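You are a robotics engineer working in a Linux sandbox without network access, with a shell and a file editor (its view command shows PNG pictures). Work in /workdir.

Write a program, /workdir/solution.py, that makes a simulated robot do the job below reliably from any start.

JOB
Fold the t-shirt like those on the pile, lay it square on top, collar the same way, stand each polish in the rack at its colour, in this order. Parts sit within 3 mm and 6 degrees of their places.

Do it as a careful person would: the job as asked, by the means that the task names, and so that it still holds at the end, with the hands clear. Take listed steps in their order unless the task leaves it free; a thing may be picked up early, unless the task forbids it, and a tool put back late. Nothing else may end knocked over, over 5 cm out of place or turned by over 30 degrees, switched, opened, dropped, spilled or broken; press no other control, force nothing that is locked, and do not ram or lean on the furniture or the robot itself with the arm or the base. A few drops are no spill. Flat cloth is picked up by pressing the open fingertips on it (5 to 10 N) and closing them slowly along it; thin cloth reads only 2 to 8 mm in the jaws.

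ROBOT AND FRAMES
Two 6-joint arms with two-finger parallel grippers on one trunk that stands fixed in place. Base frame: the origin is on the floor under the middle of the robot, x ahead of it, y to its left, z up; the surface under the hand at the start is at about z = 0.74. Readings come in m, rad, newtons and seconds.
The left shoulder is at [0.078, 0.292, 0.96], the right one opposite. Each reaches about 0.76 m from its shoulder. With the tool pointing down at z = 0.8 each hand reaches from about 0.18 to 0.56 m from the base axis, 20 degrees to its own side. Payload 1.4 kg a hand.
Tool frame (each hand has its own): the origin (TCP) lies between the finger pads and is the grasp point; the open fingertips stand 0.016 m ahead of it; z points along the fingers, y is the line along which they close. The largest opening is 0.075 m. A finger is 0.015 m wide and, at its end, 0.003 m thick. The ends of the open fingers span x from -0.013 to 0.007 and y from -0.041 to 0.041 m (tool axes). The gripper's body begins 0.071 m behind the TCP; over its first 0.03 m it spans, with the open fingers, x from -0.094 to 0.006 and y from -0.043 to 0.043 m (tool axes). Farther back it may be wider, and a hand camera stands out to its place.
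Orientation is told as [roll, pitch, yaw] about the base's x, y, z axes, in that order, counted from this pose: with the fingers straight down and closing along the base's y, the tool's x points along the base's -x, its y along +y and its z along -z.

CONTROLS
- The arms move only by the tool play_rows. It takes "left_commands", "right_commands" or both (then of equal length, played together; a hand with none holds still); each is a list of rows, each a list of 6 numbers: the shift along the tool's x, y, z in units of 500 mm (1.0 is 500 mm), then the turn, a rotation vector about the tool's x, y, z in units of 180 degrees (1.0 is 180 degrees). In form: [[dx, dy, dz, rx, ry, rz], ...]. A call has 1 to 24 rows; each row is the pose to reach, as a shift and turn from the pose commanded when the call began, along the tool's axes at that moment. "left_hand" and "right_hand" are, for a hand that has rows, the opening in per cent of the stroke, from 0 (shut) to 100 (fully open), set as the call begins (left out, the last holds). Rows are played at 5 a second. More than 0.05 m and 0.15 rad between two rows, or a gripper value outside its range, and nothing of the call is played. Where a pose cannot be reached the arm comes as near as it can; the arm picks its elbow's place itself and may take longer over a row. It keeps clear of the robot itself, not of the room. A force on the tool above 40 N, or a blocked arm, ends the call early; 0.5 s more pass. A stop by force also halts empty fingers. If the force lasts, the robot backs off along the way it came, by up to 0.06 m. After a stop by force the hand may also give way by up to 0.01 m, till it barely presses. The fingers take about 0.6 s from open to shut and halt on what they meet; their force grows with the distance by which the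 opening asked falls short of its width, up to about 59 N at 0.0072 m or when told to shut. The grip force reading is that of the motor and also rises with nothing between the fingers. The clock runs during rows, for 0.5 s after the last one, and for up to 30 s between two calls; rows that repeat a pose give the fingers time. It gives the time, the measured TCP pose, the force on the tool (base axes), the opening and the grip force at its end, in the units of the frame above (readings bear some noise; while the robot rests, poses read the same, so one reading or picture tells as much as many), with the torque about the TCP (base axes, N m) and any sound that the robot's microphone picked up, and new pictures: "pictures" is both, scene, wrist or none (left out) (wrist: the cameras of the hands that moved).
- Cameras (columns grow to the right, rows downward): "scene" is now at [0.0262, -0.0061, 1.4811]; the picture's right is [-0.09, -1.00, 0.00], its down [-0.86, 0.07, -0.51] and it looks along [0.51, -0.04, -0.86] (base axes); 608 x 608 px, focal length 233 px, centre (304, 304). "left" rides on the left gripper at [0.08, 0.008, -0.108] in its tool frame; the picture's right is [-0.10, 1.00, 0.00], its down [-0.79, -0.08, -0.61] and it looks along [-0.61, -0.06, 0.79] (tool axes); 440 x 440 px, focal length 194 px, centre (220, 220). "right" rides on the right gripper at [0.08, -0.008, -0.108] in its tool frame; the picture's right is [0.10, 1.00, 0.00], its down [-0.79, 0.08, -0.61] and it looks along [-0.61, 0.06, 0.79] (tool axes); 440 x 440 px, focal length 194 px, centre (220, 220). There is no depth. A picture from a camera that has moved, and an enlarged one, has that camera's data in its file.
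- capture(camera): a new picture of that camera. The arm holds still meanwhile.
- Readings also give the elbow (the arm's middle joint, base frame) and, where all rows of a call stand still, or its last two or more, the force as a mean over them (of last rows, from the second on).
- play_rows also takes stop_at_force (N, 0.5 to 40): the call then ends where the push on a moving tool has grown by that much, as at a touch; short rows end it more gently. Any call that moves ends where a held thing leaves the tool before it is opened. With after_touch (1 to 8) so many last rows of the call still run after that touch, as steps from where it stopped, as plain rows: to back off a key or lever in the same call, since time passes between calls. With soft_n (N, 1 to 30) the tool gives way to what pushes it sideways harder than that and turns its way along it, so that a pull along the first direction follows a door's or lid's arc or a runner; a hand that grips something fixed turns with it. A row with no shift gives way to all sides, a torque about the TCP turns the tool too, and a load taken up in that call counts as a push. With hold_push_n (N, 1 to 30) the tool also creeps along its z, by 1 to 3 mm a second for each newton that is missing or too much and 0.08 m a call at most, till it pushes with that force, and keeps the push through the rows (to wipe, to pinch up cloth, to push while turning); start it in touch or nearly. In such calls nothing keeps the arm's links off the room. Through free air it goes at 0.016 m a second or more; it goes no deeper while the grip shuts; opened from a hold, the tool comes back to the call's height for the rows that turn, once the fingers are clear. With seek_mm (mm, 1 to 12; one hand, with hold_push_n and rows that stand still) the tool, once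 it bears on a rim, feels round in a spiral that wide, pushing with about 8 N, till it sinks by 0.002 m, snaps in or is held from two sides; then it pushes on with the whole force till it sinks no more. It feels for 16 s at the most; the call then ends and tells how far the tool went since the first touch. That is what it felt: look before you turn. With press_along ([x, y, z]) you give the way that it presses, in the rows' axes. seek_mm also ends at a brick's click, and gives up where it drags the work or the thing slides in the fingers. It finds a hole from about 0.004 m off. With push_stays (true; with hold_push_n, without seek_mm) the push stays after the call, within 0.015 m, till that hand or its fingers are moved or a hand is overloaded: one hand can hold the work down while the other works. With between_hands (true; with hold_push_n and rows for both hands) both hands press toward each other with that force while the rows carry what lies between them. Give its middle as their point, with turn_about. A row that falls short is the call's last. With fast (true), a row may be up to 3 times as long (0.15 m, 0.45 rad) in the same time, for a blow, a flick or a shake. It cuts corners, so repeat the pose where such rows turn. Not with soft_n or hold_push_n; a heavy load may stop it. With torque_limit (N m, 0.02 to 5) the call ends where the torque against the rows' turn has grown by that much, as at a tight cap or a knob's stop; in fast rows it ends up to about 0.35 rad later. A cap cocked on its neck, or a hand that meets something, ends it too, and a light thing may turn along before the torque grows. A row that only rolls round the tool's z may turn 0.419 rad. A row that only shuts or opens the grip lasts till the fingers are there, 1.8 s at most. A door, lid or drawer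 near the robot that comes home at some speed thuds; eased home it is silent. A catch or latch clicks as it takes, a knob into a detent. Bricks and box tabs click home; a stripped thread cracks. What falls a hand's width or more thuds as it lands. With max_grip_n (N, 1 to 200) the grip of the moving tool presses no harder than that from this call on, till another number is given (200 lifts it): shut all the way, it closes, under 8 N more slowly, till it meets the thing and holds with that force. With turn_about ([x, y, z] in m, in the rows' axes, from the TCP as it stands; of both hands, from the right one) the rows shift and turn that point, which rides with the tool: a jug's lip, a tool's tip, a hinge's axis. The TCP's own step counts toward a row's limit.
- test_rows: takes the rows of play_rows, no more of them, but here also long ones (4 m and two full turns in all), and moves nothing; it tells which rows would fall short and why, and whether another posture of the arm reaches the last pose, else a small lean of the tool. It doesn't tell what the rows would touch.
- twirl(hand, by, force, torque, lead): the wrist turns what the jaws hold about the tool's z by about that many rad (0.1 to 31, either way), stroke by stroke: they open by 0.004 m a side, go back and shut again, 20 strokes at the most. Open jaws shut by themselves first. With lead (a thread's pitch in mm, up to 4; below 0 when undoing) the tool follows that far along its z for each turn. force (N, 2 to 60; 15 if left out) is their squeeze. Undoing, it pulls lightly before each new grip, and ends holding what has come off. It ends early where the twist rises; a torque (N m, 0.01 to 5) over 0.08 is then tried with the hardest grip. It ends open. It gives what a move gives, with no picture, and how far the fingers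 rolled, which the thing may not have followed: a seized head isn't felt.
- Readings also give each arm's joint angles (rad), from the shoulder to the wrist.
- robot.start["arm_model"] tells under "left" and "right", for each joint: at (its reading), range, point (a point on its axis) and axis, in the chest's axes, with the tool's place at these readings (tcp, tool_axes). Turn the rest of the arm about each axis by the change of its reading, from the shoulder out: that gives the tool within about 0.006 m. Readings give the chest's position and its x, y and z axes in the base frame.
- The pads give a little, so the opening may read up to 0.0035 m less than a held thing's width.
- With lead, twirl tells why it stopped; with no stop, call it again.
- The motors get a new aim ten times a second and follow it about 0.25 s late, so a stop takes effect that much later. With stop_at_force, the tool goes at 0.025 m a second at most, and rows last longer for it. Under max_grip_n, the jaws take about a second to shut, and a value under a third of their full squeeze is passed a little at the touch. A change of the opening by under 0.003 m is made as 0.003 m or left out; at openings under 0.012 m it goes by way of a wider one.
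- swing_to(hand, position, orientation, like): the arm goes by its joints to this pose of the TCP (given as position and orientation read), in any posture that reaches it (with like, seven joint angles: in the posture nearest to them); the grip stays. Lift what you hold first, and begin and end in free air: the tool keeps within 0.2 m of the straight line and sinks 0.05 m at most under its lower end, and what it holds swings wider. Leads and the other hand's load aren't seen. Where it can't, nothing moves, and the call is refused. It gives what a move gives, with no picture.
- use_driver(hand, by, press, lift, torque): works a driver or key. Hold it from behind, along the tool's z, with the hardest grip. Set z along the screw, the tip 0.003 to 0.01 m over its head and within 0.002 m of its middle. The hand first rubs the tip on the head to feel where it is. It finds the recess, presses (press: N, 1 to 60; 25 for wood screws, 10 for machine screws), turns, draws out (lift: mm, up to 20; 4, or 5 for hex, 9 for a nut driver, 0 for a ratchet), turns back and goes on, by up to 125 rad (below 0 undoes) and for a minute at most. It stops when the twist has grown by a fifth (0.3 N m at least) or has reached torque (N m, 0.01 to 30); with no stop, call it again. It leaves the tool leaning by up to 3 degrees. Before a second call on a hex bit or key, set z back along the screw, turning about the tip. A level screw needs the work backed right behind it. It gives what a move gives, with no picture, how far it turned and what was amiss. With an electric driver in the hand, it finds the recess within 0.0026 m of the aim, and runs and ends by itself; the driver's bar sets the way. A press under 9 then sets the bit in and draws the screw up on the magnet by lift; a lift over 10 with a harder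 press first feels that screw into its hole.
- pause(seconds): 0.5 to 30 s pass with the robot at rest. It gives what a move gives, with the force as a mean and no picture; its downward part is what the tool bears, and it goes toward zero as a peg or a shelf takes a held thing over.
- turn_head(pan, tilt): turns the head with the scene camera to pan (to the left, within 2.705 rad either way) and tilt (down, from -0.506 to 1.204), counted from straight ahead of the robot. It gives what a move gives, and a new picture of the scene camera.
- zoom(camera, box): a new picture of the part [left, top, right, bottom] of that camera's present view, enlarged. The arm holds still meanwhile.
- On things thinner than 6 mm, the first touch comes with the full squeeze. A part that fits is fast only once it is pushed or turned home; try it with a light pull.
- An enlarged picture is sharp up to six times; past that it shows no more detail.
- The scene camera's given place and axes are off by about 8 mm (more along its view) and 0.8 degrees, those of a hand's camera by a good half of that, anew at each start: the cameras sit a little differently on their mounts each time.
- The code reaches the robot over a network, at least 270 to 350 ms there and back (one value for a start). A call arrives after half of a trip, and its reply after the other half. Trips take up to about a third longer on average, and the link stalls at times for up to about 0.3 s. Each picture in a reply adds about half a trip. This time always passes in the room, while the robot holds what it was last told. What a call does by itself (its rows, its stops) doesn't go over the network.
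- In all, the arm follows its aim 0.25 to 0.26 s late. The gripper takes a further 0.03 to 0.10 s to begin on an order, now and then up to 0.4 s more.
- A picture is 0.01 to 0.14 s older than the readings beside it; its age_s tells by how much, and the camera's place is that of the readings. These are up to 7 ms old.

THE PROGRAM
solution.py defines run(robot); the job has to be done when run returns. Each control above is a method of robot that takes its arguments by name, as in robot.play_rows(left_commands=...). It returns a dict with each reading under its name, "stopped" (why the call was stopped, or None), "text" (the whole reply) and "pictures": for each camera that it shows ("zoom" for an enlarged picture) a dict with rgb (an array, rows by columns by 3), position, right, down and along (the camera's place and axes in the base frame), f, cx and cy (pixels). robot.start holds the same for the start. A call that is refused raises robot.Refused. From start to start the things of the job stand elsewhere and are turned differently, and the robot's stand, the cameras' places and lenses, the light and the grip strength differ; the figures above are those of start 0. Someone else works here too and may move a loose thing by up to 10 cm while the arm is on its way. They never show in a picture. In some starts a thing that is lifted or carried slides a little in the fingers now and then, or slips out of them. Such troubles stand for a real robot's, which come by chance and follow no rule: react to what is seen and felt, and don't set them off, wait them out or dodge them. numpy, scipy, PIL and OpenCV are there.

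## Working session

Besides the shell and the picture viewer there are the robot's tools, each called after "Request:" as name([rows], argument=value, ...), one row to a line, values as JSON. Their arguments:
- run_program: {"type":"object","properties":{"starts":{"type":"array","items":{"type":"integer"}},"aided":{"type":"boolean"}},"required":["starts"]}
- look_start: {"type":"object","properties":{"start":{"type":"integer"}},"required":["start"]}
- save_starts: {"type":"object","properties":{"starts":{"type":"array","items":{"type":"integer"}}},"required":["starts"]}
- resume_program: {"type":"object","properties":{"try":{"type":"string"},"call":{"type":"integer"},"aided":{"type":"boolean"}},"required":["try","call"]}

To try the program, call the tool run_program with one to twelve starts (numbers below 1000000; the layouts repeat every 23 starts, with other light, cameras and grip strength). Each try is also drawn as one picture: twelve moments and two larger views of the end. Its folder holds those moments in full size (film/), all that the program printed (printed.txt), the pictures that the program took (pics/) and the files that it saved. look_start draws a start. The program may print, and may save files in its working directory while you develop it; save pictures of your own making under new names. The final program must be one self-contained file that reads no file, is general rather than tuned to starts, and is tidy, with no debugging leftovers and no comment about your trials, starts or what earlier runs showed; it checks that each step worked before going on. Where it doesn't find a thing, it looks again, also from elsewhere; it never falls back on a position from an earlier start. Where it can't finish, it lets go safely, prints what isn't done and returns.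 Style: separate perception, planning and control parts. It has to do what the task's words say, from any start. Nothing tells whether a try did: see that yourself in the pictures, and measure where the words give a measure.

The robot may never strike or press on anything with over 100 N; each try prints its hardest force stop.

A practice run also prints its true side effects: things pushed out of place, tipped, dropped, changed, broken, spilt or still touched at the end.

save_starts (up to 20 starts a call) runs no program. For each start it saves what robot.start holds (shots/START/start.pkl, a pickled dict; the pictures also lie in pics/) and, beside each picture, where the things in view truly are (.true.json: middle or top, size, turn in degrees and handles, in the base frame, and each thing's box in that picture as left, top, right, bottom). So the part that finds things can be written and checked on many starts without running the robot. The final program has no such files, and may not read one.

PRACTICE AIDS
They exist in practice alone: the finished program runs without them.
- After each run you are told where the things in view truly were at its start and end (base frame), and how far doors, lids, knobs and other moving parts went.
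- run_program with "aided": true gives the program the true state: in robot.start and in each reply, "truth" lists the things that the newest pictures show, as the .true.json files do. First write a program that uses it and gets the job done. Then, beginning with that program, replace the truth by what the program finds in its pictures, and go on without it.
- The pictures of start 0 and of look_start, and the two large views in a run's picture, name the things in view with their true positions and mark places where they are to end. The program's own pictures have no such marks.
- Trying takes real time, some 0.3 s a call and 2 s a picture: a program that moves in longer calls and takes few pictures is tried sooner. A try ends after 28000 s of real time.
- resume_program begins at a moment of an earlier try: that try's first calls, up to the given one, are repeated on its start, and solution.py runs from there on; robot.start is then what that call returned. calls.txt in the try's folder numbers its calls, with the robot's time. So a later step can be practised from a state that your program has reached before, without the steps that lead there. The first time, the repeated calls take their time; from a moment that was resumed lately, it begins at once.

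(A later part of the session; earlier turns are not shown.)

```bash
cd /workdir && cat src/d_control.py src/e_job.py
```

```text
# ======================================================================================
# Control
# ======================================================================================
LONGEST_ROW, WIDEST_ROW, ROWS_A_CALL = 0.046, 0.14, 24


class Arms:
    """Moves the hands through true poses and keeps track of what they were last told."""

    def __init__(self, robot):
        self.robot, self.reply = robot, robot.start
        self.models = {hand: Arm(hand) for hand in HANDS}
        self.told = {hand: self.reading(hand) for hand in HANDS}
        self.colours = {}

    def reading(self, hand):
        axes = Rotation.from_euler("xyz", self.reply[hand + "_orientation"]).as_matrix() @ TOOL_DOWN
        return np.array(self.reply[hand + "_position"]) + TIP * axes[:, 2], axes

    def pose(self, hand):
        return self.models[hand].true(self.reading(hand))

    def aim(self, hand):
        return self.models[hand].true(self.told[hand])

    def gap(self, hand):
        return self.reply[hand + "_finger_gap"]

    def squeeze(self, hand):
        return self.reply[hand + "_finger_force"]

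    def rows(self, hand, readings):
        start, frame = backed(self.told[hand], TIP)
        return [np.r_[frame.T @ (backed(reading, TIP)[0] - start) / 0.5,
                      Rotation.from_matrix(frame.T @ reading[1]).as_rotvec() / np.pi].tolist() for reading in readings]

    def play(self, readings, opening=None, **options):
        """One call, with one row for each pose as the arms read it. Tells whether it ran to its end."""
        for hand in readings:
            options[hand + "_commands"] = self.rows(hand, readings[hand])
            if opening is not None:
                options[hand + "_hand"] = float(np.clip(100 * opening / FULL_OPENING, 0, 100))
        self.reply = self.robot.play_rows(**options)
        done = not self.reply["stopped"] and "out of reach" not in self.reply["text"]
        if not done:
            self.reply = self.robot.pause(seconds=1.0)
        for hand in readings:
            self.told[hand] = readings[hand][-1] if done else self.reading(hand)
        return done

    def between(self, way, step):
        """Fills in a way of poses for one hand or two, so that no row is too long."""
        rows = {hand: [self.told[hand]] for hand in way}
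        for poses in zip(*way.values()):
            goals = {hand: self.models[hand].reading(pose) for hand, pose in zip(way, poses)}
            legs = {hand: (goals[hand][0] - rows[hand][-1][0], turn_between(rows[hand][-1][1], goals[hand][1]))
                    for hand in way}
            count = int(np.ceil(max(1e-6, *(max(length(shift) / step, length(turn) / WIDEST_ROW,
                                                (length(shift) + TIP * length(turn)) / 0.0495)
                                            for shift, turn in legs.values()))))
            for hand, (shift, turn) in legs.items():
                place, axes = rows[hand][-1]
                rows[hand] += [(place + shift * i / count, turned(axes, turn * i / count)) for i in range(1, count + 1)]
        return {hand: rows[hand][1:] for hand in way}

    def follow(self, way, step=LONGEST_ROW, opening=None, pictures=None, **options):
        """Goes straight from pose to pose. Tells whether it got to the last one."""
        rows = self.between(way, step)
        count = len(next(iter(rows.values())))
        for first in range(0, count, ROWS_A_CALL):
            if pictures and first + ROWS_A_CALL >= count:
                options["pictures"] = pictures
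            part = {hand: rows[hand][first:first + ROWS_A_CALL] for hand in rows}
            if not self.play(part, opening if first == 0 else None, **options):
                return False
        return True

    def swing(self, starts, goals):
        """The way from starts to goals on which the arms turn about their upright axes. It begins and ends gently."""
        waists = {hand: self.models[hand].waist for hand in goals}
        ends = {hand: (posture(waists[hand], *starts[hand]), posture(waists[hand], *goals[hand])) for hand in goals}

        def way(shares):
            return {hand: [pose_of(waists[hand], start + (end - start) * share) for share in shares]
                    for hand, (start, end) in ends.items()}

        pace = max(max(length(a[0] - b[0]) / LONGEST_ROW, length(turn_between(a[1], b[1])) / WIDEST_ROW)
                   for poses in way(np.linspace(0, 1, 9)).values() for a, b in zip(poses, poses[1:]))
        rising = np.minimum(np.arange(1, int(8.5 * pace) + 5), 4)
        speeds = np.minimum(rising, rising[::-1])
        return way(speeds.cumsum() / speeds.sum())

    def travel(self, *legs, opening=None):
        """Swings through free air to one set of poses after the other; if two hands get stuck, one at a time."""
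        def go(legs):
            starts = {hand: self.aim(hand) for hand in legs[0]}
            ways = [self.swing(*pair) for pair in zip([starts, *legs], legs)]
            return self.follow({hand: sum((way[hand] for way in ways), []) for hand in starts}, opening=opening)

        for _ in range(3):
            if go(legs):
                return
            for hand in legs[0]:
                go([{hand: legs[0][hand]}])
        raise Trouble("an arm could not get to where it was sent")

    def stay(self, hands, rows=1, opening=None, **options):
        return self.play({hand: [self.told[hand]] * rows for hand in hands}, opening, **options)

    def settle(self, hand, pose):
        """Goes slowly to a pose. Gives by how much it had to aim sideways of it for the soft arm to get there."""
        self.follow({hand: [pose] * 3}, 0.006)
        off = (pose[0] - self.pose(hand)[0]) * (1, 1, 0)
        if not 0.0015 < length(off) < 0.008:
            return np.zeros(3)
        self.follow({hand: [(pose[0] + off, pose[1])] * 3})
        return off

    def press(self, poses, force, rows=3):
        """Brings the fingertips down on whatever lies at poses and bears on it with force (N)."""
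        return self.follow({hand: [raised(pose, 0.005)] + [self.models[hand].pressing(pose, -force * UP)] * rows
                            for hand, pose in poses.items()}, step=0.02)

    def shove(self, hand, poses):
        """Goes through poses against a drag, and makes up for what the arm lags behind at the end."""
        if self.follow({hand: poses + poses[-1:]}, 0.022):
            onward = at_height(unit(bearing(poses[-1][0] - poses[-2][0])), 0.0)
            lag = (poses[-1][0] - self.pose(hand)[0]) @ onward
            log('SHORT', (1000 * (poses[-1][0] - self.pose(hand)[0])).round(1), np.round([1000 * lag, 0, 0], 1))
            if lag > 0.003:
                self.follow({hand: [(poses[-1][0] + min(lag, 0.02) * onward, poses[-1][1])]})

    def look(self, hand, pose=None):
        """A picture from the hand's camera, taken at a pose or where the hand is."""
        if pose:
            self.travel({hand: pose})
        self.stay([hand], pictures="wrist")
        return self.view(hand, self.reply["pictures"][hand])

    def close_up(self, hand, point, reach):
        """An enlarged picture from the hand's camera of what is within reach of a point."""
        view = self.view(hand, self.reply["pictures"][hand])
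        half = int(np.clip(view.focal * reach / length(point - view.position), 30, 220))
        column, row = np.clip(view.pixels(point), half, view.rgb.shape[0] - half).astype(int).tolist()
        reply = self.robot.zoom(camera=hand, box=[column - half, row - half, column + half, row + half])
        return self.view(hand, reply["pictures"]["zoom"])

    def view(self, hand, data):
        picture = Picture(data, self.colours[hand])
        return picture.corrected(self.models[hand].camera_error(self.reading(hand), picture.position))

    def park(self, *hands):
        self.travel({hand: self.models[hand].nearest(*PARKED[hand]) for hand in hands})


class Head:
    """Takes pictures of the table with the head camera."""

    def __init__(self, robot):
        self.robot = robot
        data = robot.turn_head(pan=-0.15, tilt=1.05)["pictures"]["scene"]
        self.colour = table_colour(data)
        self.error = head_camera_error(Picture(data, self.colour))
        self.whole = Picture(data, self.colour).corrected(self.error)

    def look(self, middle, reach):
        """An enlarged picture of the table within reach of a place."""
        pixels = self.whole.pixels(at_height(np.asarray(middle) + reach * unit(np.arange(0, 360, 30)), TABLE + 0.02))
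        size = self.whole.rgb.shape[0]
        half = int(min(np.ptp(pixels, axis=0).max(), size) / 2)
        column, row = np.clip((pixels.min(0) + pixels.max(0)) / 2, half, size - half).astype(int).tolist()
        reply = self.robot.zoom(camera="scene", box=[column - half, row - half, column + half, row + half])
        return Picture(reply["pictures"]["zoom"], self.colour).corrected(self.error)


# ======================================================================================
# The job
# ======================================================================================
class Folder:
    """Folds the shirt onto the pile."""
    FORCE, SLOW = 8, True

    def __init__(self, arms, head):
        self.arms, self.head = arms, head
        self.shirt = self.half = self.mark = self.pile = self.home = None

    def find_shirt(self):
        middle = (0.5, -0.14)
        picture = self.head.look(middle, 0.42)
        garments = find_garments(picture, middle, (0.36, 0.4), CLOTH_TOP)
        if not garments:
            raise Trouble("the shirt is not in sight")
        self.shirt = Shirt(picture, garments[0])
        return picture

    def calibrate(self):
        """Learns each arm's errors by looking at the flat shirt with its camera."""
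        target = Target(self.find_shirt(), self.shirt)
        for hand in HANDS:
            shots = []
            for place, heading, tilt, towards in CALIBRATION_VIEWS[hand]:
                self.arms.travel({hand: self.arms.models[hand].nearest(place, attitude(heading, tilt * unit(towards)))})
                self.arms.stay([hand], pictures="wrist")
                shots.append((self.arms.reading(hand), self.arms.reply["pictures"][hand]))
            self.arms.park(hand)
            colour = table_colour(shots[0][1])
            model, agreement = calibrated(hand, [(reading, Picture(data, colour)) for reading, data in shots], target)
            log('CAL', hand, agreement, np.degrees(model.error[:6]).round(1), (1000 * model.error[6:]).round())
            self.arms.models[hand], self.arms.colours[hand] = model, colour

    def pinch(self, poses, opening):
        above = {hand: self.arms.models[hand].nearest(*raised(pose, 0.1)) for hand, pose in poses.items()}
        self.arms.travel(above, {hand: raised(pose, 0.025) for hand, pose in poses.items()}, opening=opening)
        self.gather(poses, self.FORCE)

    def gather(self, poses, force):
        self.arms.press(poses, force, 4)
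        log('PRESSED', {h: (1000 * (self.arms.pose(h)[0] - poses[h][0])).round() for h in poses})
        if self.SLOW:
            self.arms.stay(poses, opening=0.0, max_grip_n=7)
        self.arms.stay(poses, opening=0.0, max_grip_n=200)

    def let_go(self, way):
        self.arms.stay(HANDS, 2, opening=0.028)
        self.arms.follow(way, 0.03)
        self.arms.park(*HANDS)

    def fold_in_half(self):
        fold = HalfFold(self.arms.models, self.shirt, HALF_FOLD_PLACE)
        self.pinch(fold.pinch(), fold.OPENING)
        self.arms.follow(fold.lift(), 0.04)
        self.arms.stay(HANDS, 2)
        self.arms.follow(fold.lay(), 0.04)
        self.let_go(fold.leave())
        self.find_half()

    def find_half(self):
        picture = self.head.look(HALF_FOLD_PLACE.origin, 0.36)
        snap(picture, 'a_half', HALF_FOLD_PLACE, 0.748, 0.3)
        self.half, likeness, size = half_folded(picture, self.shirt, HALF_FOLD_PLACE)
        log('HALF', self.half, likeness, size)

    def search_pile(self):
        """Looks for the pile all over its side of the table."""
        self.arms.park("right")
        middle = Frame((0.45, -0.5), 0)
        pile = self.mark.find(self.head.look(middle.origin, 0.36), middle, 0.2, 180)
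        log('SEARCH', pile, self.mark.likeness)
        if pile is None:
            raise Trouble("the pile is not in sight")
        return pile

    def find_pile(self, expected):
        """Looks down on the pile with the right hand's camera."""
        for attempt in range(3):
            picture = self.arms.look("right", view_of(self.arms.models["right"], expected.to_base(self.mark.offset), 0.33, 100))
            pile = self.mark.find(picture, expected, 0.07, 36)
            log('PILE', pile, 'expected', expected, self.mark.likeness)
            if pile and length(pile.origin - expected.origin) < 0.05:
                return pile
            expected = pile or self.search_pile()
        return expected

    def push(self, push):
        model = self.arms.models["right"]
        self.arms.travel({"right": model.nearest(*raised(push.before, 0.11))}, {"right": raised(push.before, 0.015)},
                         opening=push.opening)
        self.arms.follow({"right": [push.before, push.poses[0]]}, 0.02)
        self.arms.shove("right", push.poses)
        RECORD[-1][3]['push'] = push.poses, push.opening, self.pile.row, self.plan
        self.arms.follow({"right": [push.after, model.nearest(*raised(push.after, 0.12))]}, 0.035)

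    def slide_pile(self, berth, loaded):
        keep_out = None if loaded else self.half.moved(-PILE_LENGTH / 2 - 0.01)
        pusher = Pusher(self.arms.models["right"], loaded, self.shirt.frame.origin[0] - 0.03, keep_out)
        for _ in range(8):
            if berth.miss(self.pile.row) < 1:
                return
            push = pusher.next_push(self.pile, berth)
            log('PLAN', *pusher.last_plan); self.plan = pusher.last_plan
            self.push(push)
            self.pile = self.find_pile(push.outcome)

    def fetch_pile(self):
        self.mark = PileMark(self.shirt.pattern, PILE_TOP - 0.003, PILE_PRINT)
        self.home = self.pile = self.find_pile(self.search_pile())
        self.slide_pile(Berth(PILE_STAGE, STAGE_LEEWAY), loaded=False)

    def holds_all_layers(self, hand):
        return self.arms.gap(hand) + 3e-5 * self.arms.squeeze(hand) > 0.0056

    def fold_onto_pile(self):
        fold = SideFold(self.arms.models, self.half, self.pile)
        poses = fold.pinch()
        snap(self.head.look((0.45, -0.2), 0.4), 'b_staged', Frame((0.45, -0.2), 90), 0.76, 0.34)
        self.pinch(poses, fold.OPENING)
        for force in (self.FORCE + 4, 4):
            poses = {hand: pose for hand, pose in poses.items() if not self.holds_all_layers(hand)}
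            if poses:
                self.arms.stay(poses, opening=FULL_OPENING)
                self.gather(poses, force)
        self.arms.stay(HANDS, pictures='wrist')
        self.arms.follow(fold.lift(), 0.04)
        self.arms.stay(HANDS, 2, pictures='wrist')
        self.head.look((0.5, -0.45), 0.5)
        self.arms.follow(fold.lay(), 0.03)
        self.head.look((0.45, -0.38), 0.3)
        self.let_go(fold.leave())
        picture = self.head.look(self.pile.origin, 0.23)
        snap(picture, 'c_laid', self.pile, 0.795, 0.2)
        z = PILE_TOP + 0.015
        place = (find_emblems(picture, self.pile.to_base(PILE_PRINT), 0.12, z) + [self.pile.origin])[0]
        self.mark = PileMark(print_pattern(picture, Frame(place, self.pile.angle), z), z, self.pile.to_local(place))

    def return_pile(self):
        self.slide_pile(Berth(self.home, HOME_LEEWAY), loaded=True)
        snap(self.head.look(self.pile.origin, 0.23), 'd_end', self.pile, 0.795, 0.2)
```

```bash
cd /workdir && cat src/b_perception.py
```

```text
# ======================================================================================
# Perception
# ======================================================================================
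PLATE = np.array([[-0.0823, -0.431], [0.159, -0.431], [0.159, 0.4332], [-0.0823, 0.4332]])  # the robot's own
PLATE_TOP = 0.8647
CLOTH_TOP = TABLE + 0.003
PILE_LENGTH, PILE_WIDTH, PILE_TOP = 0.244, 0.215, TABLE + 0.042
PILE_PRINT = (-0.046, 0.004)      # where the print lies on a folded shirt
CELL = 0.0015
PRINT_GRID = 0.002 * np.stack(np.mgrid[-28:29, -28:29], -1)


class Picture:
    """A picture with its camera. Colours are given relative to that of the table top."""

    def __init__(self, data, table_colour=1.0):
        self.rgb = data["rgb"].astype(np.float32) / np.float32(table_colour)
        self.position = np.array(data["position"], float)
        self.axes = np.array([data["right"], data["down"], data["along"]], float)
        self.focal, self.centre = data["f"], np.array([data["cx"], data["cy"]]) - 0.5

    def corrected(self, error):
        """The same picture with its camera shifted by error[:3] and turned by error[3:]."""
        other = copy.copy(self)
        other.position, other.axes = self.position + error[:3], turned(self.axes.T, error[3:]).T
        return other

    def pixels(self, points):
        seen = (np.asarray(points) - self.position) @ self.axes.T
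        return self.centre + self.focal * seen[..., :2] / np.maximum(seen[..., 2:], 1e-4)

    def rays(self, pixels):
        return at_height((pixels - self.centre) / self.focal, 1.0) @ self.axes

    def on_level(self, pixels, z):
        rays = self.rays(pixels)
        return (self.position + rays * (z - self.position[2]) / rays[..., 2:])[..., :2]

    def colours(self, points):
        """The colours seen at points in space; not a number outside the picture."""
        pixels = self.pixels(points).astype(np.float32)
        flat = pixels.reshape(-1, pixels.shape[-2], 2)
        colours = cv2.remap(self.rgb, flat, None, cv2.INTER_LINEAR, borderValue=(np.nan,) * 3)
        return colours.reshape(*pixels.shape[:-1], 3)


def table_colour(data):
    """The colour that the table top has in a camera's picture."""
    colours = Picture(data).colours(at_height(grid(Frame((0.53, -0.1), 0), 0.28, 0.55, 0.01), TABLE)).reshape(-1, 3)
    return np.median(colours[(colours[:, 0] > 0.95 * colours[:, 1]) & (colours[:, 0] > 90)], 0)


def greenness(colours):
    return np.nan_to_num((colours[..., 1] - colours[..., 0]) / (colours[..., 1] + colours[..., 0] + 0.1))


def grid(frame, ahead, left, step):
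    return frame.to_base(np.stack(np.mgrid[-ahead:ahead:step, -left:left:step], -1))


def robust_fit(residuals, start, scales=(10, 3, 1)):
    for scale in scales:
        start = optimize.least_squares(residuals, start, loss="cauchy", f_scale=scale, x_scale=0.01, max_nfev=25).x
    return start


def outline_points(corners, spacing, margin):
    """Points along an anticlockwise polygon, with the outward normal at each."""
    points, normals = [], []
    for first, second in zip(corners, np.roll(corners, -1, 0)):
        side = Frame(first, bearing(second - first))
        places = side.point(np.arange(margin, length(second - first) - margin, spacing))
        points.append(places)
        normals.append(np.tile(-side.left, (len(places), 1)))
    return np.concatenate(points), np.concatenate(normals)


def find_edges(picture, points, normals, z, measure, reach, least):
    """Searches along each normal for the steepest rise of measure; gives pixels and which were found."""
    offsets = np.arange(-reach, reach, 0.0005)
    lines = at_height(points[:, None] + offsets[:, None] * normals[:, None], z)
    slopes = np.nan_to_num(ndimage.gaussian_filter1d(measure(picture.colours(lines)), 3, axis=1, order=1))
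    best, rows = slopes.argmax(1), np.arange(len(points))
    found = (best > 6) & (best < len(offsets) - 7) & (slopes[rows, best] > least)
    return picture.pixels(lines[rows, best])[found], found


def head_camera_error(picture):
    """How far the head camera is from where it is said to be, judged by the robot's own plate."""
    points, normals = outline_points(PLATE, 0.006, 0.012)
    pixels, found = find_edges(picture, points, normals, PLATE_TOP, lambda c: c.mean(-1), 0.04, 0.007)
    if found.sum() < 60:
        return np.zeros(6)

    def residuals(error):
        off = picture.corrected(error).on_level(pixels, PLATE_TOP) - points[found]
        return np.r_[(off * normals[found]).sum(1) / 0.001, error[:3] / 0.008, error[3:] / 0.012]

    return robust_fit(residuals, np.zeros(6))


class Garment:
    """A patch of green cloth seen from above: its points and the middle of its print."""

    def __init__(self, points, emblem):
        self.points, self.emblem = points, emblem

    def ends(self, frame, offsets):
        """How far ahead the cloth ends, on lines that run at these offsets to the left."""
        local = frame.to_local(self.points)
        strips = [local[abs(local[:, 1] - offset) < 0.003, 0] for offset in offsets]
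        return np.array([strip.max() if len(strip) else np.nan for strip in strips])

    def edge(self, frame, offsets):
        """The straight edge ahead of a frame: how far off it is, and by how much it is turned."""
        ends = self.ends(frame, offsets)
        offsets, ends = offsets[np.isfinite(ends)], ends[np.isfinite(ends)]
        if len(ends) < 4:
            raise Trouble("an edge of the shirt is hidden")
        slope, distance = stats.siegelslopes(ends, offsets)
        return distance, -np.degrees(np.arctan(slope))


def patches(mask, least):
    """The connected parts of a mask that have at least so many cells, the largest first."""
    labels, _ = ndimage.label(mask)
    sizes = np.bincount(labels.ravel())
    return [labels == index for index in sizes.argsort()[::-1] if index and sizes[index] >= least]


def cloth_map(picture, middle, reach, z):
    """Places on a level, and which of them show cloth and which its white print."""
    places = grid(Frame(middle, 0), *reach, CELL)
    colours = picture.colours(at_height(places, z))
    cloth = ndimage.binary_fill_holes(ndimage.binary_opening(greenness(colours) > 0.22, iterations=2))
    return places, cloth, ndimage.binary_opening(cloth & (colours[..., 0] > 0.6), iterations=2)


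def find_garments(picture, middle, reach, z):
    """The garments within reach of a place, the largest first."""
    places, cloth, white = cloth_map(picture, middle, reach, z)
    return [Garment(places[patch], places[(patches(patch & white, 1) + [patch])[0]].mean(0))
            for patch in patches(cloth, 0.015 / CELL ** 2)]


def find_emblems(picture, middle, reach, z):
    """The middles of the prints within reach of a place, the nearest first."""
    places, _, white = cloth_map(picture, middle, (reach, reach), z)
    return sorted((places[patch].mean(0) for patch in patches(white, 0.0015 / CELL ** 2)),
                  key=lambda place: length(place - middle))


class Shirt:
    """The measures of the shirt as it lies flat. Its frame is at the middle of the hem."""

    def __init__(self, picture, garment):
        frame = Frame(garment.emblem, bearing(garment.emblem - garment.points.mean(0)))
        for _ in range(2):
            hem, hem_turn = garment.edge(frame.moved(turn=180), np.arange(-0.12, 0.121, 0.01))
            body = np.arange(0.03, 0.22, 0.01) - hem
            left, left_turn = garment.edge(frame.moved(body.mean(), turn=90), body.mean() - body)
            right, right_turn = garment.edge(frame.moved(body.mean(), turn=-90), body - body.mean())
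            frame = frame.moved(body.mean(), (left - right) / 2, (hem_turn + left_turn + right_turn) / 3)
        self.frame = frame.moved(-garment.edge(frame.moved(turn=180), np.arange(-0.12, 0.121, 0.01))[0])
        self.outline = garment.points[::7]
        local = self.frame.to_local(garment.points)
        self.width, self.span, self.length = left + right, np.ptp(local[:, 1]), local[:, 0].max()
        self.shoulder = garment.ends(self.frame, np.array([-0.5, 0.5]) * PILE_WIDTH).mean()
        self.emblem = self.frame.to_local(garment.emblem)
        self.pattern = print_pattern(picture, Frame(garment.emblem, self.frame.angle), CLOTH_TOP)


def print_pattern(picture, frame, z):
    """The red channel round a print, smoothed and scaled so that a product of two is their likeness."""
    red = np.nan_to_num(picture.colours(at_height(frame.to_base(PRINT_GRID), z))[..., 0])
    red = cv2.GaussianBlur(red, (0, 0), 1.2)[length(PRINT_GRID) < 0.052]
    red = red - red.mean()
    return red / (length(red) + 1e-9)


def find_print(picture, pattern, place, z, angles):
    """The frame of the print that lies near a place, and how like the pattern it is (up to 1)."""
    def unlikeness(x):
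        return -print_pattern(picture, Frame(place + x[:2] / 1000, x[2]), z) @ pattern

    start = min((np.array([0, 0, angle]) for angle in angles), key=unlikeness)
    fit = optimize.minimize(unlikeness, start, method="Nelder-Mead",
                            options=dict(initial_simplex=start + 4 * np.eye(4, 3), xatol=0.1, fatol=1e-4))
    return Frame(place + fit.x[:2] / 1000, fit.x[2]), -fit.fun


class PileMark:
    """The print on top of the pile, by which the pile is found again."""

    def __init__(self, pattern, z, offset):
        self.pattern, self.z, self.offset = pattern, z, np.asarray(offset)

    def find(self, picture, expected, reach, turn):
        """The pile's frame, if it is within reach and turn of the one expected."""
        angles = expected.angle + np.arange(-turn, turn + 1, 6)
        found = [find_print(picture, self.pattern, place, self.z, angles)
                 for place in find_emblems(picture, expected.to_base(self.offset), reach + 0.07, self.z)]
        mark, likeness = max(found, key=lambda pair: pair[1], default=(None, 0.0))
        self.likeness = likeness
        return mark.moved(*-self.offset) if likeness > 0.7 else None


def half_folded(picture, shirt, expected):
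    """The frame of the shirt after its first fold, the likeness of its print, and its length."""
    z = TABLE + 0.008
    garments = find_garments(picture, expected.origin, (0.36, 0.3), z)
    garment = min(garments, key=lambda g: length(g.emblem - expected.origin), default=None)
    if garment is None:
        raise Trouble("the half-folded shirt is not in sight")
    emblem, likeness = find_print(picture, shirt.pattern, garment.emblem, z, expected.angle + np.arange(-30, 31, 6))
    distance, turn = garment.edge(emblem.moved(turn=180), np.arange(-0.13, 0.131, 0.01))
    fold = emblem.moved(-distance, 0, turn)
    fold = fold.moved(0, fold.to_local(emblem.origin)[1] - shirt.emblem[1])
    return fold.moved(PILE_LENGTH / 2), likeness, np.nanmax(garment.ends(fold, np.arange(-0.1, 0.101, 0.01)))


class Target:
    """The flat shirt as a calibration target: the distance from each place to an edge of its green."""
    STEP = 0.001

    def __init__(self, picture, shirt):
        places = grid(Frame(shirt.frame.point(shirt.length / 2), 0), 0.36, 0.36, self.STEP)
        green = greenness(picture.colours(at_height(places, CLOTH_TOP))) > 0.22
        green = patches(green, 1)[0]
        inside, outside = ndimage.distance_transform_edt(green), ndimage.distance_transform_edt(~green)
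        self.corner = places[0, 0]
        self.distances = ndimage.gaussian_filter(np.where(green, 0.5 - inside, outside - 0.5), 1) * self.STEP

    def distance(self, xy):
        return ndimage.map_coordinates(self.distances, ((xy - self.corner) / self.STEP).T, order=1, mode="nearest")


def green_edge(picture):
    """Pixels where green cloth borders on something light, to a fraction of a pixel."""
    green = cv2.GaussianBlur(greenness(picture.rgb), (0, 0), 0.8) - 0.22
    dark = cv2.dilate((picture.rgb[..., 1] < 0.33).astype(np.uint8), np.ones((7, 7), np.uint8))
    light = cv2.dilate((picture.rgb[..., 0] > 0.6).astype(np.uint8), np.ones((7, 7), np.uint8))
    pixels = []
    for down, right in ((1, 0), (0, 1)):
        here, there = green[:-1, :-1], green[down:green.shape[0] - 1 + down, right:green.shape[1] - 1 + right]
        rows, columns = np.nonzero((here * there < 0) & (light > dark)[:-1, :-1])
        share = here[rows, columns] / (here[rows, columns] - there[rows, columns])
        pixels.append(np.c_[columns + right * share, rows + down * share])
    return np.concatenate(pixels)


def calibrated(hand, views, target):
    """The arm's errors, from pairs of its reading and its camera's picture of the target."""
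    edges = []
    for _, picture in views:
        pixels = green_edge(picture)
        pixels = pixels[picture.rays(pixels)[:, 2] < -0.3]
        edges.append(pixels[::max(1, len(pixels) // 250)])
    usual = Arm.USUAL_DROOP * np.eye(16)[9]

    def misses(error):
        arm, found = Arm(hand, error), []
        for (reading, picture), pixels in zip(views, edges):
            picture = picture.corrected(arm.camera_error(reading, picture.position))
            places = picture.on_level(pixels, CLOTH_TOP)
            found.append(target.distance(places) / (0.001 + 0.008 * length(places - picture.position[:2])))
        return np.concatenate(found)

    def residuals(error, scale):
        off = misses(error)
        return np.r_[0.25 * off / np.sqrt(1 + (off / scale) ** 2), (error - usual) / Arm.ERROR_SPREAD]

    error = usual
    for scale in (20, 8, 3, 1.2):
        error = optimize.least_squares(residuals, error, args=(scale,), x_scale=Arm.ERROR_SPREAD, max_nfev=8).x
    return Arm(hand, error), np.mean(abs(misses(error)) < 1.5)
```

```bash
cd /workdir && cat src/e_polish.py src/c_polish.py; cat x3.py x4.py x8.py; cat pl.py; cat fake.py
```

```text
class Racker:
    """Moves the polishes with the left hand. Each is known by the number of its hole."""
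    SQUEEZE, SHIRT_REACH = 40, 0.18

    def __init__(self, arms, head):
        self.arms, self.head = arms, head
        self.rack = self.colours = self.reacher = None
        self.feet, self.seated, self.levels = {}, set(), []

    def survey(self):
        """Finds the rack and the bottles with the head camera."""
        self.arms.park("left")
        picture = self.head.look(POLISH_AREA[0].origin, 0.36)
        self.rack = Rack(picture, self.rack and self.rack.frame)
        if self.rack.likeness < 0.45:
            raise Trouble("the rack is not in sight")
        if self.colours is None:
            self.colours = self.rack.colours
        self.feet = bottles_by_colour(picture, self.rack, self.colours)
        self.seated = {hole for hole in self.seated if self.rack.covers(self.feet.get(hole, self.rack.seats[hole]))}
        self.feet.update({hole: self.rack.seats[hole] for hole in self.seated})
        self.reacher = Reacher(self.arms.models["left"], self.rack)
        log('SURVEY', self.rack.frame, self.rack.likeness, self.seated, {int(h): f.round(3) for h, f in self.feet.items()})

    def others(self, hole):
        return [foot for other, foot in self.feet.items() if other != hole]

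    def holding(self):
        return 0.01 < self.arms.gap("left") < 0.018

    def take(self, hole, move):
        """Picks a bottle up by its cap. Gives how it sits in the hand, or None if it was not there."""
        foot = self.feet[hole]
        pose = Reacher.pose(foot, move.pick, move.lean)
        self.arms.travel({"left": raised(pose, Reacher.CARRY)}, {"left": raised(pose, 0.04)}, opening=Reacher.OPENING)
        picture = self.arms.look("left")
        (seen, _), share = fit_bottle(picture, (foot, np.eye(3)), (0.022, 0.022, 0))
        log('PRE', hole, (1000 * (seen - foot)).round(1), round(share, 2)); keep('pre', self, picture, foot=foot, seen=seen)
        if share > 0.5:
            pose = Reacher.pose(seen, move.pick, move.lean)
            self.arms.follow({"left": [raised(pose, 0.02), raised(pose, -0.002)]}, 0.012)
            self.arms.stay(["left"], opening=0.0, max_grip_n=self.SQUEEZE)
        load = Load(self.arms.pose("left"), (seen, np.eye(3)))
        if not self.holding():
            self.arms.stay(["left"], opening=Reacher.OPENING)
        self.arms.follow({"left": [raised(pose, Reacher.CARRY)]}, 0.02)
        return load if self.holding() else None

    def bring(self, load, move, height):
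        """Carries the bottle till it hangs at a height over its goal. Gives the tool's axes there."""
        pose = load.hand(move.goal, Reacher.pose(move.goal, move.put, move.lean)[1])
        self.arms.travel({"left": raised(pose, Reacher.CARRY)}, {"left": raised(pose, height)})
        return pose[1]

    def sight(self, load):
        """A picture from the hand's camera, and how the bottle sits in the hand now."""
        picture = self.arms.look("left")
        hand = self.arms.pose("left")
        bottle, _ = fit_bottle(picture, load.bottle(hand), (0.012, 0.012, 0.012))
        close = self.arms.close_up("left", bottle[0] + 0.018 * UP, 0.032)
        bottle, share = refit_bottle(close, bottle)
        log('HELD', round(share, 2), 'moved', (1000 * (bottle[0] - load.bottle(hand)[0])).round(1), 'tilt', np.degrees(bottle[1][:2, 2]).round(1))
        keep('hover', self, picture, close=close, bottle=bottle)
        return picture, Load(hand, bottle) if share > 0.4 else load

    def let_go(self):
        here = self.arms.pose("left")
        self.arms.follow({"left": [raised(here, -0.004)] * 2})
        self.arms.stay(["left"], 2, opening=Reacher.RELEASE)
        self.arms.follow({"left": [raised(here, 0.03), raised(here, Reacher.CARRY)]}, 0.016)

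    def set_down(self, load, move):
        """Stands the bottle on the table."""
        axes = self.bring(load, move, 0.02)
        _, load = self.sight(load)
        pose = load.hand(move.goal, load.upright(axes))
        self.arms.follow({"left": [pose] + [self.reacher.arm.pressing(pose, -1.5 * UP, move.goal)] * 2}, 0.006)
        log('SET', (1000 * (load.bottle(self.arms.pose('left'))[0] - move.goal)).round(1))
        self.let_go()

    def sight_rack(self, picture, hole, load):
        """The rack's pose as the hand's camera sees it, or None. Its level is best known from when it was empty."""
        hand = self.arms.pose("left")
        guess = flat_pose(self.rack.frame, np.median(self.levels or [RACK_TOP]))
        rack, share = fit_rack(picture, guess, hiding(hand, [load.bottle(hand)[0]] + self.others(hole)),
                               0.0015 if self.levels else 0.0075)
        log('SIGHT', hole, 'rack', (1000 * (rack[0] - guess[0])).round(1), round(share, 2)); SHOTS[-1].update(rack_pose=rack, hole=hole)
        if share > 0.7:
            self.levels.append(rack[0][2])
        return rack if share > 0.5 else None

    def work_in(self, load, rim, axes, direction):
        """One try at the hole. Tells whether the bottle is in."""
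        def depth_after(poses):
            self.arms.follow({"left": [(place + off / 2, turn) for place, turn in poses]})
            o = load.bottle(self.arms.pose('left'))[0] - rim; log('STAGE', len(poses), (1000 * np.r_[Frame((0, 0), direction).to_local(o), o[2]]).round(1))
            return rim[2] - load.bottle(self.arms.pose("left"))[0][2]

        scoop = load.scoop(self.reacher.arm, rim, axes, direction)
        off = self.arms.settle("left", scoop.above)
        if depth_after(scoop.gentle) < 0.004 and depth_after(scoop.harder) < 0.002:
            return False
        return depth_after(scoop.righting) > 0.006 and self.holding()

    def insert(self, hole, load, move):
        """Works the bottle into its hole and lets go. If it does not go in, it is lifted clear and kept hold of."""
        axes = self.bring(load, move, 0.032)
        for swerve in (0, 0, 40, -40):
            if not self.holding():
                break
            picture, load = self.sight(load)
            rack, axes = self.sight_rack(picture, hole, load), load.upright(axes)
            if rack is None:
                break
            rim = rim_of(rack, hole)
            if self.work_in(load, rim, axes, move.put + 180 + swerve):
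                log('TRY IN')
                self.let_go()
                self.seated.add(hole)
                return
            log('TRY RIM')
            self.arms.follow({"left": [raised(self.arms.pose("left"), 0.014), load.hand(rim + 0.022 * UP, axes)]}, 0.008)
        self.arms.follow({"left": [load.hand(move.goal + Reacher.CARRY * UP, axes)]}, 0.02)

    def put_back(self, hole, load, move):
        """Stands a bottle that did not go in on the table again."""
        self.survey()
        spot = self.reacher.free_spot(move.goal, self.others(hole))
        self.set_down(load, move._replace(goal=spot, put=self.reacher.arm.bearing(spot)))

    def move_aside(self, hole):
        """Takes a bottle to a free spot. Tells whether there was a way."""
        spot = self.reacher.free_spot(self.feet[hole], self.others(hole))
        move = self.reacher.move(self.feet[hole], spot, self.others(hole))
        log('ASIDE', hole, move)
        load = move and self.take(hole, move)
        if load:
            self.set_down(load, move)
        return bool(move)

    def clear_the_way(self):
        """Stands aside the bottles that the shirt would sweep over."""
        for _ in range(2 * len(HOLES)):
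            self.survey()
            near = [hole for hole, foot in self.feet.items() if foot[1] < self.SHIRT_REACH and not self.rack.covers(foot)]
            if not any(self.move_aside(hole) for hole in sorted(near, key=lambda hole: self.feet[hole][0])):
                return

    def fill(self):
        """Fills the rack from its far side on."""
        tries = collections.Counter()
        while True:
            self.survey()
            waiting = [hole for hole in self.feet if hole not in self.seated and tries[hole] < 3]
            if not waiting:
                break
            waiting.sort(key=lambda hole: -length(self.rack.seats[hole] - self.reacher.arm.waist))
            moves = ((hole, self.reacher.move(self.feet[hole], self.rack.seats[hole], self.others(hole))) for hole in waiting)
            hole, move = next((pair for pair in moves if pair[1]), (min(waiting, key=tries.__getitem__), None))
            log('MOVE', hole, move)
            tries[hole] += 1
            if move is None:
                self.move_aside(hole)
            elif load := self.take(hole, move):
                self.insert(hole, load, move)
                if self.holding():
                    self.put_back(hole, load, move)
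        if len(self.seated) < len(HOLES):
            raise Trouble(f"only {len(self.seated)} of {len(HOLES)} polishes stand in the rack")



class Reacher:
    """Plans how the left hand holds a bottle by its cap: leaning enough to reach, and clear of other things."""
    OPENING, RELEASE, GRIP_HEIGHT, PAD, CARRY = 0.036, 0.025, 0.045, np.array([-0.001, 0.0, -0.01]), 0.075
    LEANS, TURNS, SPAN = np.arange(14, 59, 2.0), np.arange(-100, 101, 10.0), 0.503
    SIDING = Frame((0.4, 0.35), 0), 0.09, 0.1
    CAMERA = np.array([(x, 0.0, -0.11) for x in (0.0, 0.02, 0.04)]
                      + [LENS + (0.79 * up + 0.61 * back, 0.008 + y, 0.61 * up - 0.79 * back)
                         for up in (-0.022, 0, 0.022) for y in (-0.022, 0, 0.022) for back in (-0.002, 0.026)])

    def __init__(self, arm, rack):
        self.arm, self.rack = arm, rack

    @classmethod
    def pose(cls, base, heading, lean):
        """The hand's pose on a bottle that stands at base."""
        axes = attitude(heading, np.asarray(lean)[..., None] * unit(heading))
        return base + cls.GRIP_HEIGHT * UP - axes @ cls.PAD, axes

    def clearance(self, place, axes, opening, bottles):
        """How far the hand keeps from the table, the rack and the bottles that stand at these places."""
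        fingers = [(x, side * min(opening / 2 + 0.003 + 0.34 * back, 0.043), -back) for back in np.arange(0, 0.12, 0.015)
                   for x in (0.007, -0.001 - 0.3 * back, -0.009 - 0.65 * back) for side in (-1, 1)]
        points = place[..., None, :] + np.r_[fingers, self.CAMERA] @ np.swapaxes(axes, -1, -2)
        outside = (abs(self.rack.frame.to_local(points)) - RACK_SIZE / 2).max(-1)
        room = 0.008 + np.minimum(points[..., 2] - TABLE, np.maximum(outside, points[..., 2] - RACK_TOP))
        for bottle in bottles:
            radius = np.where(points[..., 2] > TABLE + 0.04, CAP_RADIUS, BOTTLE_RADIUS)
            room = np.minimum(room, np.maximum(length(points[..., :2] - bottle[:2]) - radius,
                                               points[..., 2] - TABLE - BOTTLE_HEIGHT))
        return room.min(-1)

    def headings(self, base, opening, others):
        """For each lean the best heading of the hand at a bottle's place, and what it costs."""
        leans, turns = np.meshgrid(self.LEANS, self.TURNS, indexing="ij")
        headings = self.arm.bearing(base) + turns
        place, axes = self.pose(base, headings, leans)
        room = self.clearance(place, axes, opening, others)
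        if self.rack.covers(base):
            room = np.minimum(room, self.clearance(*self.pose(base + 0.007 * UP, headings, leans + Load.TILT), opening, others))
        costs = 0.002 * abs(turns) + 60 * np.maximum(0, 0.018 - room)
        usable = room > 0.007
        for height, span in ((0, self.SPAN), (0.035, self.SPAN), (self.CARRY, self.SPAN + 0.006)):
            usable &= self.arm.reaches(place + height * UP, axes, span)
        costs[~usable] = np.inf
        return headings[np.arange(len(leans)), costs.argmin(1)], costs.min(1)

    def move(self, source, goal, others):
        """The cheapest way to take a bottle from source to goal, or None."""
        picks, pick_costs = self.headings(source, self.OPENING, others)
        puts, put_costs = self.headings(goal, self.RELEASE, others)
        costs = pick_costs + put_costs + 0.012 * self.LEANS
        best = costs.argmin()
        return Move(costs[best], self.LEANS[best], picks[best], puts[best], goal) if costs[best] < np.inf else None

    def free_spot(self, source, others):
        """A place on the table that is clear of the shirt, the rack and the other bottles."""
        spots = grid(*self.SIDING, 0.01).reshape(-1, 2)
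        room = np.min([length(spots - foot[:2]) for foot in others] + [0.4 * length(spots - self.rack.frame.origin)], 0)
        return at_height(spots[np.argmax(np.minimum(room, 0.1) - 0.02 * length(spots - source[:2]))], TABLE)


Move = collections.namedtuple("Move", "cost lean pick put goal")


class Load:
    """How a bottle sits in the hand: its foot and axes, in the tool's axes."""
    TILT, SHORT = 7, 0.004

    def __init__(self, hand, bottle):
        self.foot, self.axes = (bottle[0] - hand[0]) @ hand[1], hand[1].T @ bottle[1]

    def bottle(self, hand):
        return hand[0] + hand[1] @ self.foot, hand[1] @ self.axes

    def hand(self, foot, axes):
        """The pose with these axes in which the bottle's foot is at a place."""
        return foot - axes @ self.foot, axes

    def upright(self, axes):
        """The tool's axes, turned if the bottle is clearly aslant in them."""
        tilt = np.cross(axes @ self.axes[:, 2], UP)
        return turned(axes, tilt * (1 - 0.02 / length(tilt))) if length(tilt) > 0.035 else axes

    def scoop(self, arm, rim, axes, direction):
        """Poses that work the bottle into a hole. From above it, the tilted foot dips in with its low edge
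        and is drawn against the hole's wall, which centres it: gently, then harder. Last it is righted."""
        def step(short, tilt, swerve, pull, push):
            way = at_height(unit(direction + swerve), 0.0)
            foot = rim - short * self.SHORT * way
            pose = self.hand(foot, turned(axes, np.radians(tilt * self.TILT) * np.cross(UP, way)))
            return arm.pressing(pose, pull * way - push * UP, foot)

        def draw(first, last):
            return [step(max(0, 1 - pull), 1, 35 * np.sin(2 * np.pi * t), pull, 0.9)
                    for t, pull in zip(np.linspace(1 / 7, 1, 7), np.linspace(first, last, 7))]

        return Scoop(raised(step(1, 1, 0, 0, 0), 0.007), [step(1, 1, 0, 0, push) for push in (0, 0.5, 0.9)] + draw(0.2, 0.9),
                     draw(1.1, 1.8), [step(0, 1 - t, 0, 0.8 * (1 - t), 1 + 1.5 * t) for t in (0.25, 0.5, 0.75, 1, 1)])


Scoop = collections.namedtuple("Scoop", "above gentle harder righting")
def run(robot):
    V = variant(robot, [0, 1, 2, 4, 5, 7, 9, 11, 12, 13, 14, 15])
    K = [{}, dict(RAMP=0.19), dict(RAMP=0.222), dict(OVERSHOOT=0.02), dict(BULGE=0.02), dict(BULGE=-0.015),
         dict(END=(0.105, 0.025)), dict(OVERSHOOT=0.02, BULGE=0.02, LEAN=35), dict(OPENING=0.06), dict(TOE_IN=10, RAMP=0.19, OVERSHOOT=0.02),
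         dict(TAUT=0.008), dict(TAUT=-0.003, END=(0.08, 0.015))][V]
    for k, v in K.items(): setattr(SideFold, k, v)
    Folder.FORCE = [8, 6, 11][V % 3]; Folder.SLOW = V % 2 == 1
    log('V', V, K, Folder.FORCE, Folder.SLOW)
    try:
        arms = Arms(robot); arms.park(*HANDS); head = Head(robot); f = Folder(arms, head)
        f.calibrate(); f.find_shirt(); f.fold_in_half(); f.fetch_pile(); f.fold_onto_pile(); f.return_pile()
    except Exception: log(traceback.format_exc()); print(traceback.format_exc()[-300:])
    dump()
def run(robot):
    try:
        arms = Arms(robot); arms.park(*HANDS); head = Head(robot); f = Folder(arms, head)
        f.calibrate(); f.find_shirt(); f.fold_in_half(); f.drag = 2.4; f.fetch_pile()
        f.slide_pile(Berth(f.home, HOME_LEEWAY), loaded=True)
    except Exception: log(traceback.format_exc()); print(traceback.format_exc()[-300:])
    dump()
def run(robot):
    LIMIT[0] = 400
    try:
        arms = Arms(robot); arms.park(*HANDS); head = Head(robot); f = Folder(arms, head)
        calibrate_left(arms, f)
        r = Racker(arms, head); r.clear_the_way(); r.fill()
    except BaseException: log(traceback.format_exc()); print(traceback.format_exc()[-300:])
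    dump()
import re, sys, numpy as np
def parse(run, s):
    out=[]; cur=None; tr=[]; last=None; est=None
    for l in open(f'runs/{run}_start{s}/log.txt'):
        n=lambda t: list(map(float,re.findall(r'-?\d+\.?\d*(?:e-?\d+)?',t.replace('np.float64','').replace('inf','99'))))
        if l.startswith('   truth'): tr.append(n(l))
        elif l.startswith('PLAN'):
            v=n(l); cur=dict(cost=min(v[:3]),side=v[4]%360,slant=v[5],off=v[6],st=v[7:10],there=v[-3:],before=last,est0=est,short=[],notes=[]); out.append(cur); tr=[]
        elif l.startswith('SHORT') and cur: cur['short'].append(n(l))
        elif 'TEXT' in l and cur and ('stopped' in l or 'reach' in l): cur['notes'].append('F' if 'stopped' in l else 'R')
        elif l.startswith(('PILE','SEARCH')):
            t=sorted(tr,key=lambda t:t[2]); tr=[]
            if t: last=[(a[0],a[1],a[3]) for a in t]
            v=n(l); est=v[:3]+v[-1:] if 'None' not in l else None
            if cur and l.startswith('PILE'): cur['after']=last; cur['est']=est
    return out
if __name__=='__main__':
  for s in sys.argv[2:]:
    print('==',s)
    for c in parse(sys.argv[1],s):
        if 'after' not in c: continue
        b,a,t,e0=np.array(c['before']),np.array(c['after']),np.array(c['there']),np.array(c['est0'][:3])
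        w=lambda x:(x+180)%360-180
        f=lambda d:f"{1000*d[0]:4.0f},{1000*d[1]:4.0f},{w(d[2]):4.0f}"
        sh=c['short']
        print(f"s{c['side']:<3.0f} f{c['slant']:3.0f} u{1000*c['off']:4.0f} {[int(x) for x in c['st'][:3]]} plan {f(t-e0)} low {f(a[0]-b[0])} t-l {f(a[-1]-a[0])} {np.round(sh[-1][:3]).astype(int) if sh else ''}",*c['notes'])
"""kinematic dry run of solution.py: checks row limits and reach"""
import numpy as np, pickle, sys, os, traceback
from scipy.spatial.transform import Rotation as Rot
import lib1 as L, surv
class Fake:
    class Refused(Exception): pass
    def __init__(s,start):
        s.start=pickle.load(open(f'/workdir/shots/{start}/start.pkl','rb')); s.sv=surv.load()[start%23]
        s.p={h:(np.array(s.start[h+'_position']),L.rpy2R(s.start[h+'_orientation'])) for h in L.H}; s.t=0; s.gap={h:0.075 for h in L.H}
    def rep(s,**k):
        d={'clock':s.t,'stopped':None,'text':'clock','pictures':{h:s.start['pictures'][h] for h in L.H}}
        for h in L.H:
            p,R=s.p[h]; d[h+'_position']=p; d[h+'_orientation']=Rot.from_matrix(R@L.R0).as_euler('xyz'); d[h+'_ft_force']=[0,0,0]; d[h+'_finger_gap']=max(0.014 if h=='left' else 0.006,s.gap[h]); d[h+'_finger_force']=0
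        d.update(k); return d
    def pause(s,**k): return s.rep()
    def turn_head(s,**k): return s.rep(pictures=s.sv[0]['pictures'])
    def zoom(s,**k): return s.rep(pictures={'zoom':s.sv[3]['pictures']['zoom'] if k['camera']=='scene' and k['box'][2]<330 else s.sv[0]['pictures']['scene']})
    def play_rows(s,**k):
        for h in L.H:
            if h+'_commands' not in k: continue
            p0,Q=s.p[h]; prev=(p0,Q); n=len(k[h+'_commands']); assert 1<=n<=24
            if h+'_hand' in k: s.gap[h]=k[h+'_hand']*0.00075
            bad=[]
            for r in k[h+'_commands']:
                p=p0+Q@np.array(r[:3])*0.5; R=Q@Rot.from_rotvec(np.array(r[3:])*np.pi).as_matrix(); m=3 if k.get('fast') else 1
                assert np.linalg.norm(p-prev[0])<=0.05*m and Rot.from_matrix(R@prev[1].T).magnitude()<=0.15*m,'row too long'
                tp=p+L.TIP*R[:,2]; D,a,q1,q3,q4,q5,q6=j=L.joints(h,tp,R); cam=p+R@[0.08,0,-0.108]
                if D>0.512 or abs(q4)>1.5 or abs(q6)>2.04 or abs(q5)>1.5 or D<0.17 or cam[2]<0.765: bad.append((np.round(tp,3),np.round(j,2),round(cam[2],3)))
                prev=(p,R)
            if bad: print('  t',round(s.t,1),h,len(bad),bad[-1])
            s.p[h]=prev
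        s.t+=n*0.2+0.9; return s.rep()
if __name__=='__main__':
    os.chdir('/tmp'); sys.path.insert(0,'/workdir'); import solution as S
    S.calibrated=lambda h,v,t:(S.Arm(h),1.0)
    S.find_bottles0=S.find_bottles; S.fit_bottle=lambda p,pose,*a:(pose,0.9); S.fit_rack=lambda p,f,*a:(f,0.9); S.half_folded=lambda p,s,e:(e,1,0.25)
    S.Folder.find_pile=lambda s,e: (s.arms.look("right",S.view_of(s.arms.models["right"],e.origin,0.33,100)),e)[1]
    for st in map(int,sys.argv[1:]):
        open('log.txt','w'); f=Fake(st); print('start',st)
        try: S.run(f)
        except Exception: traceback.print_exc()
        print('  time',round(f.t))
```

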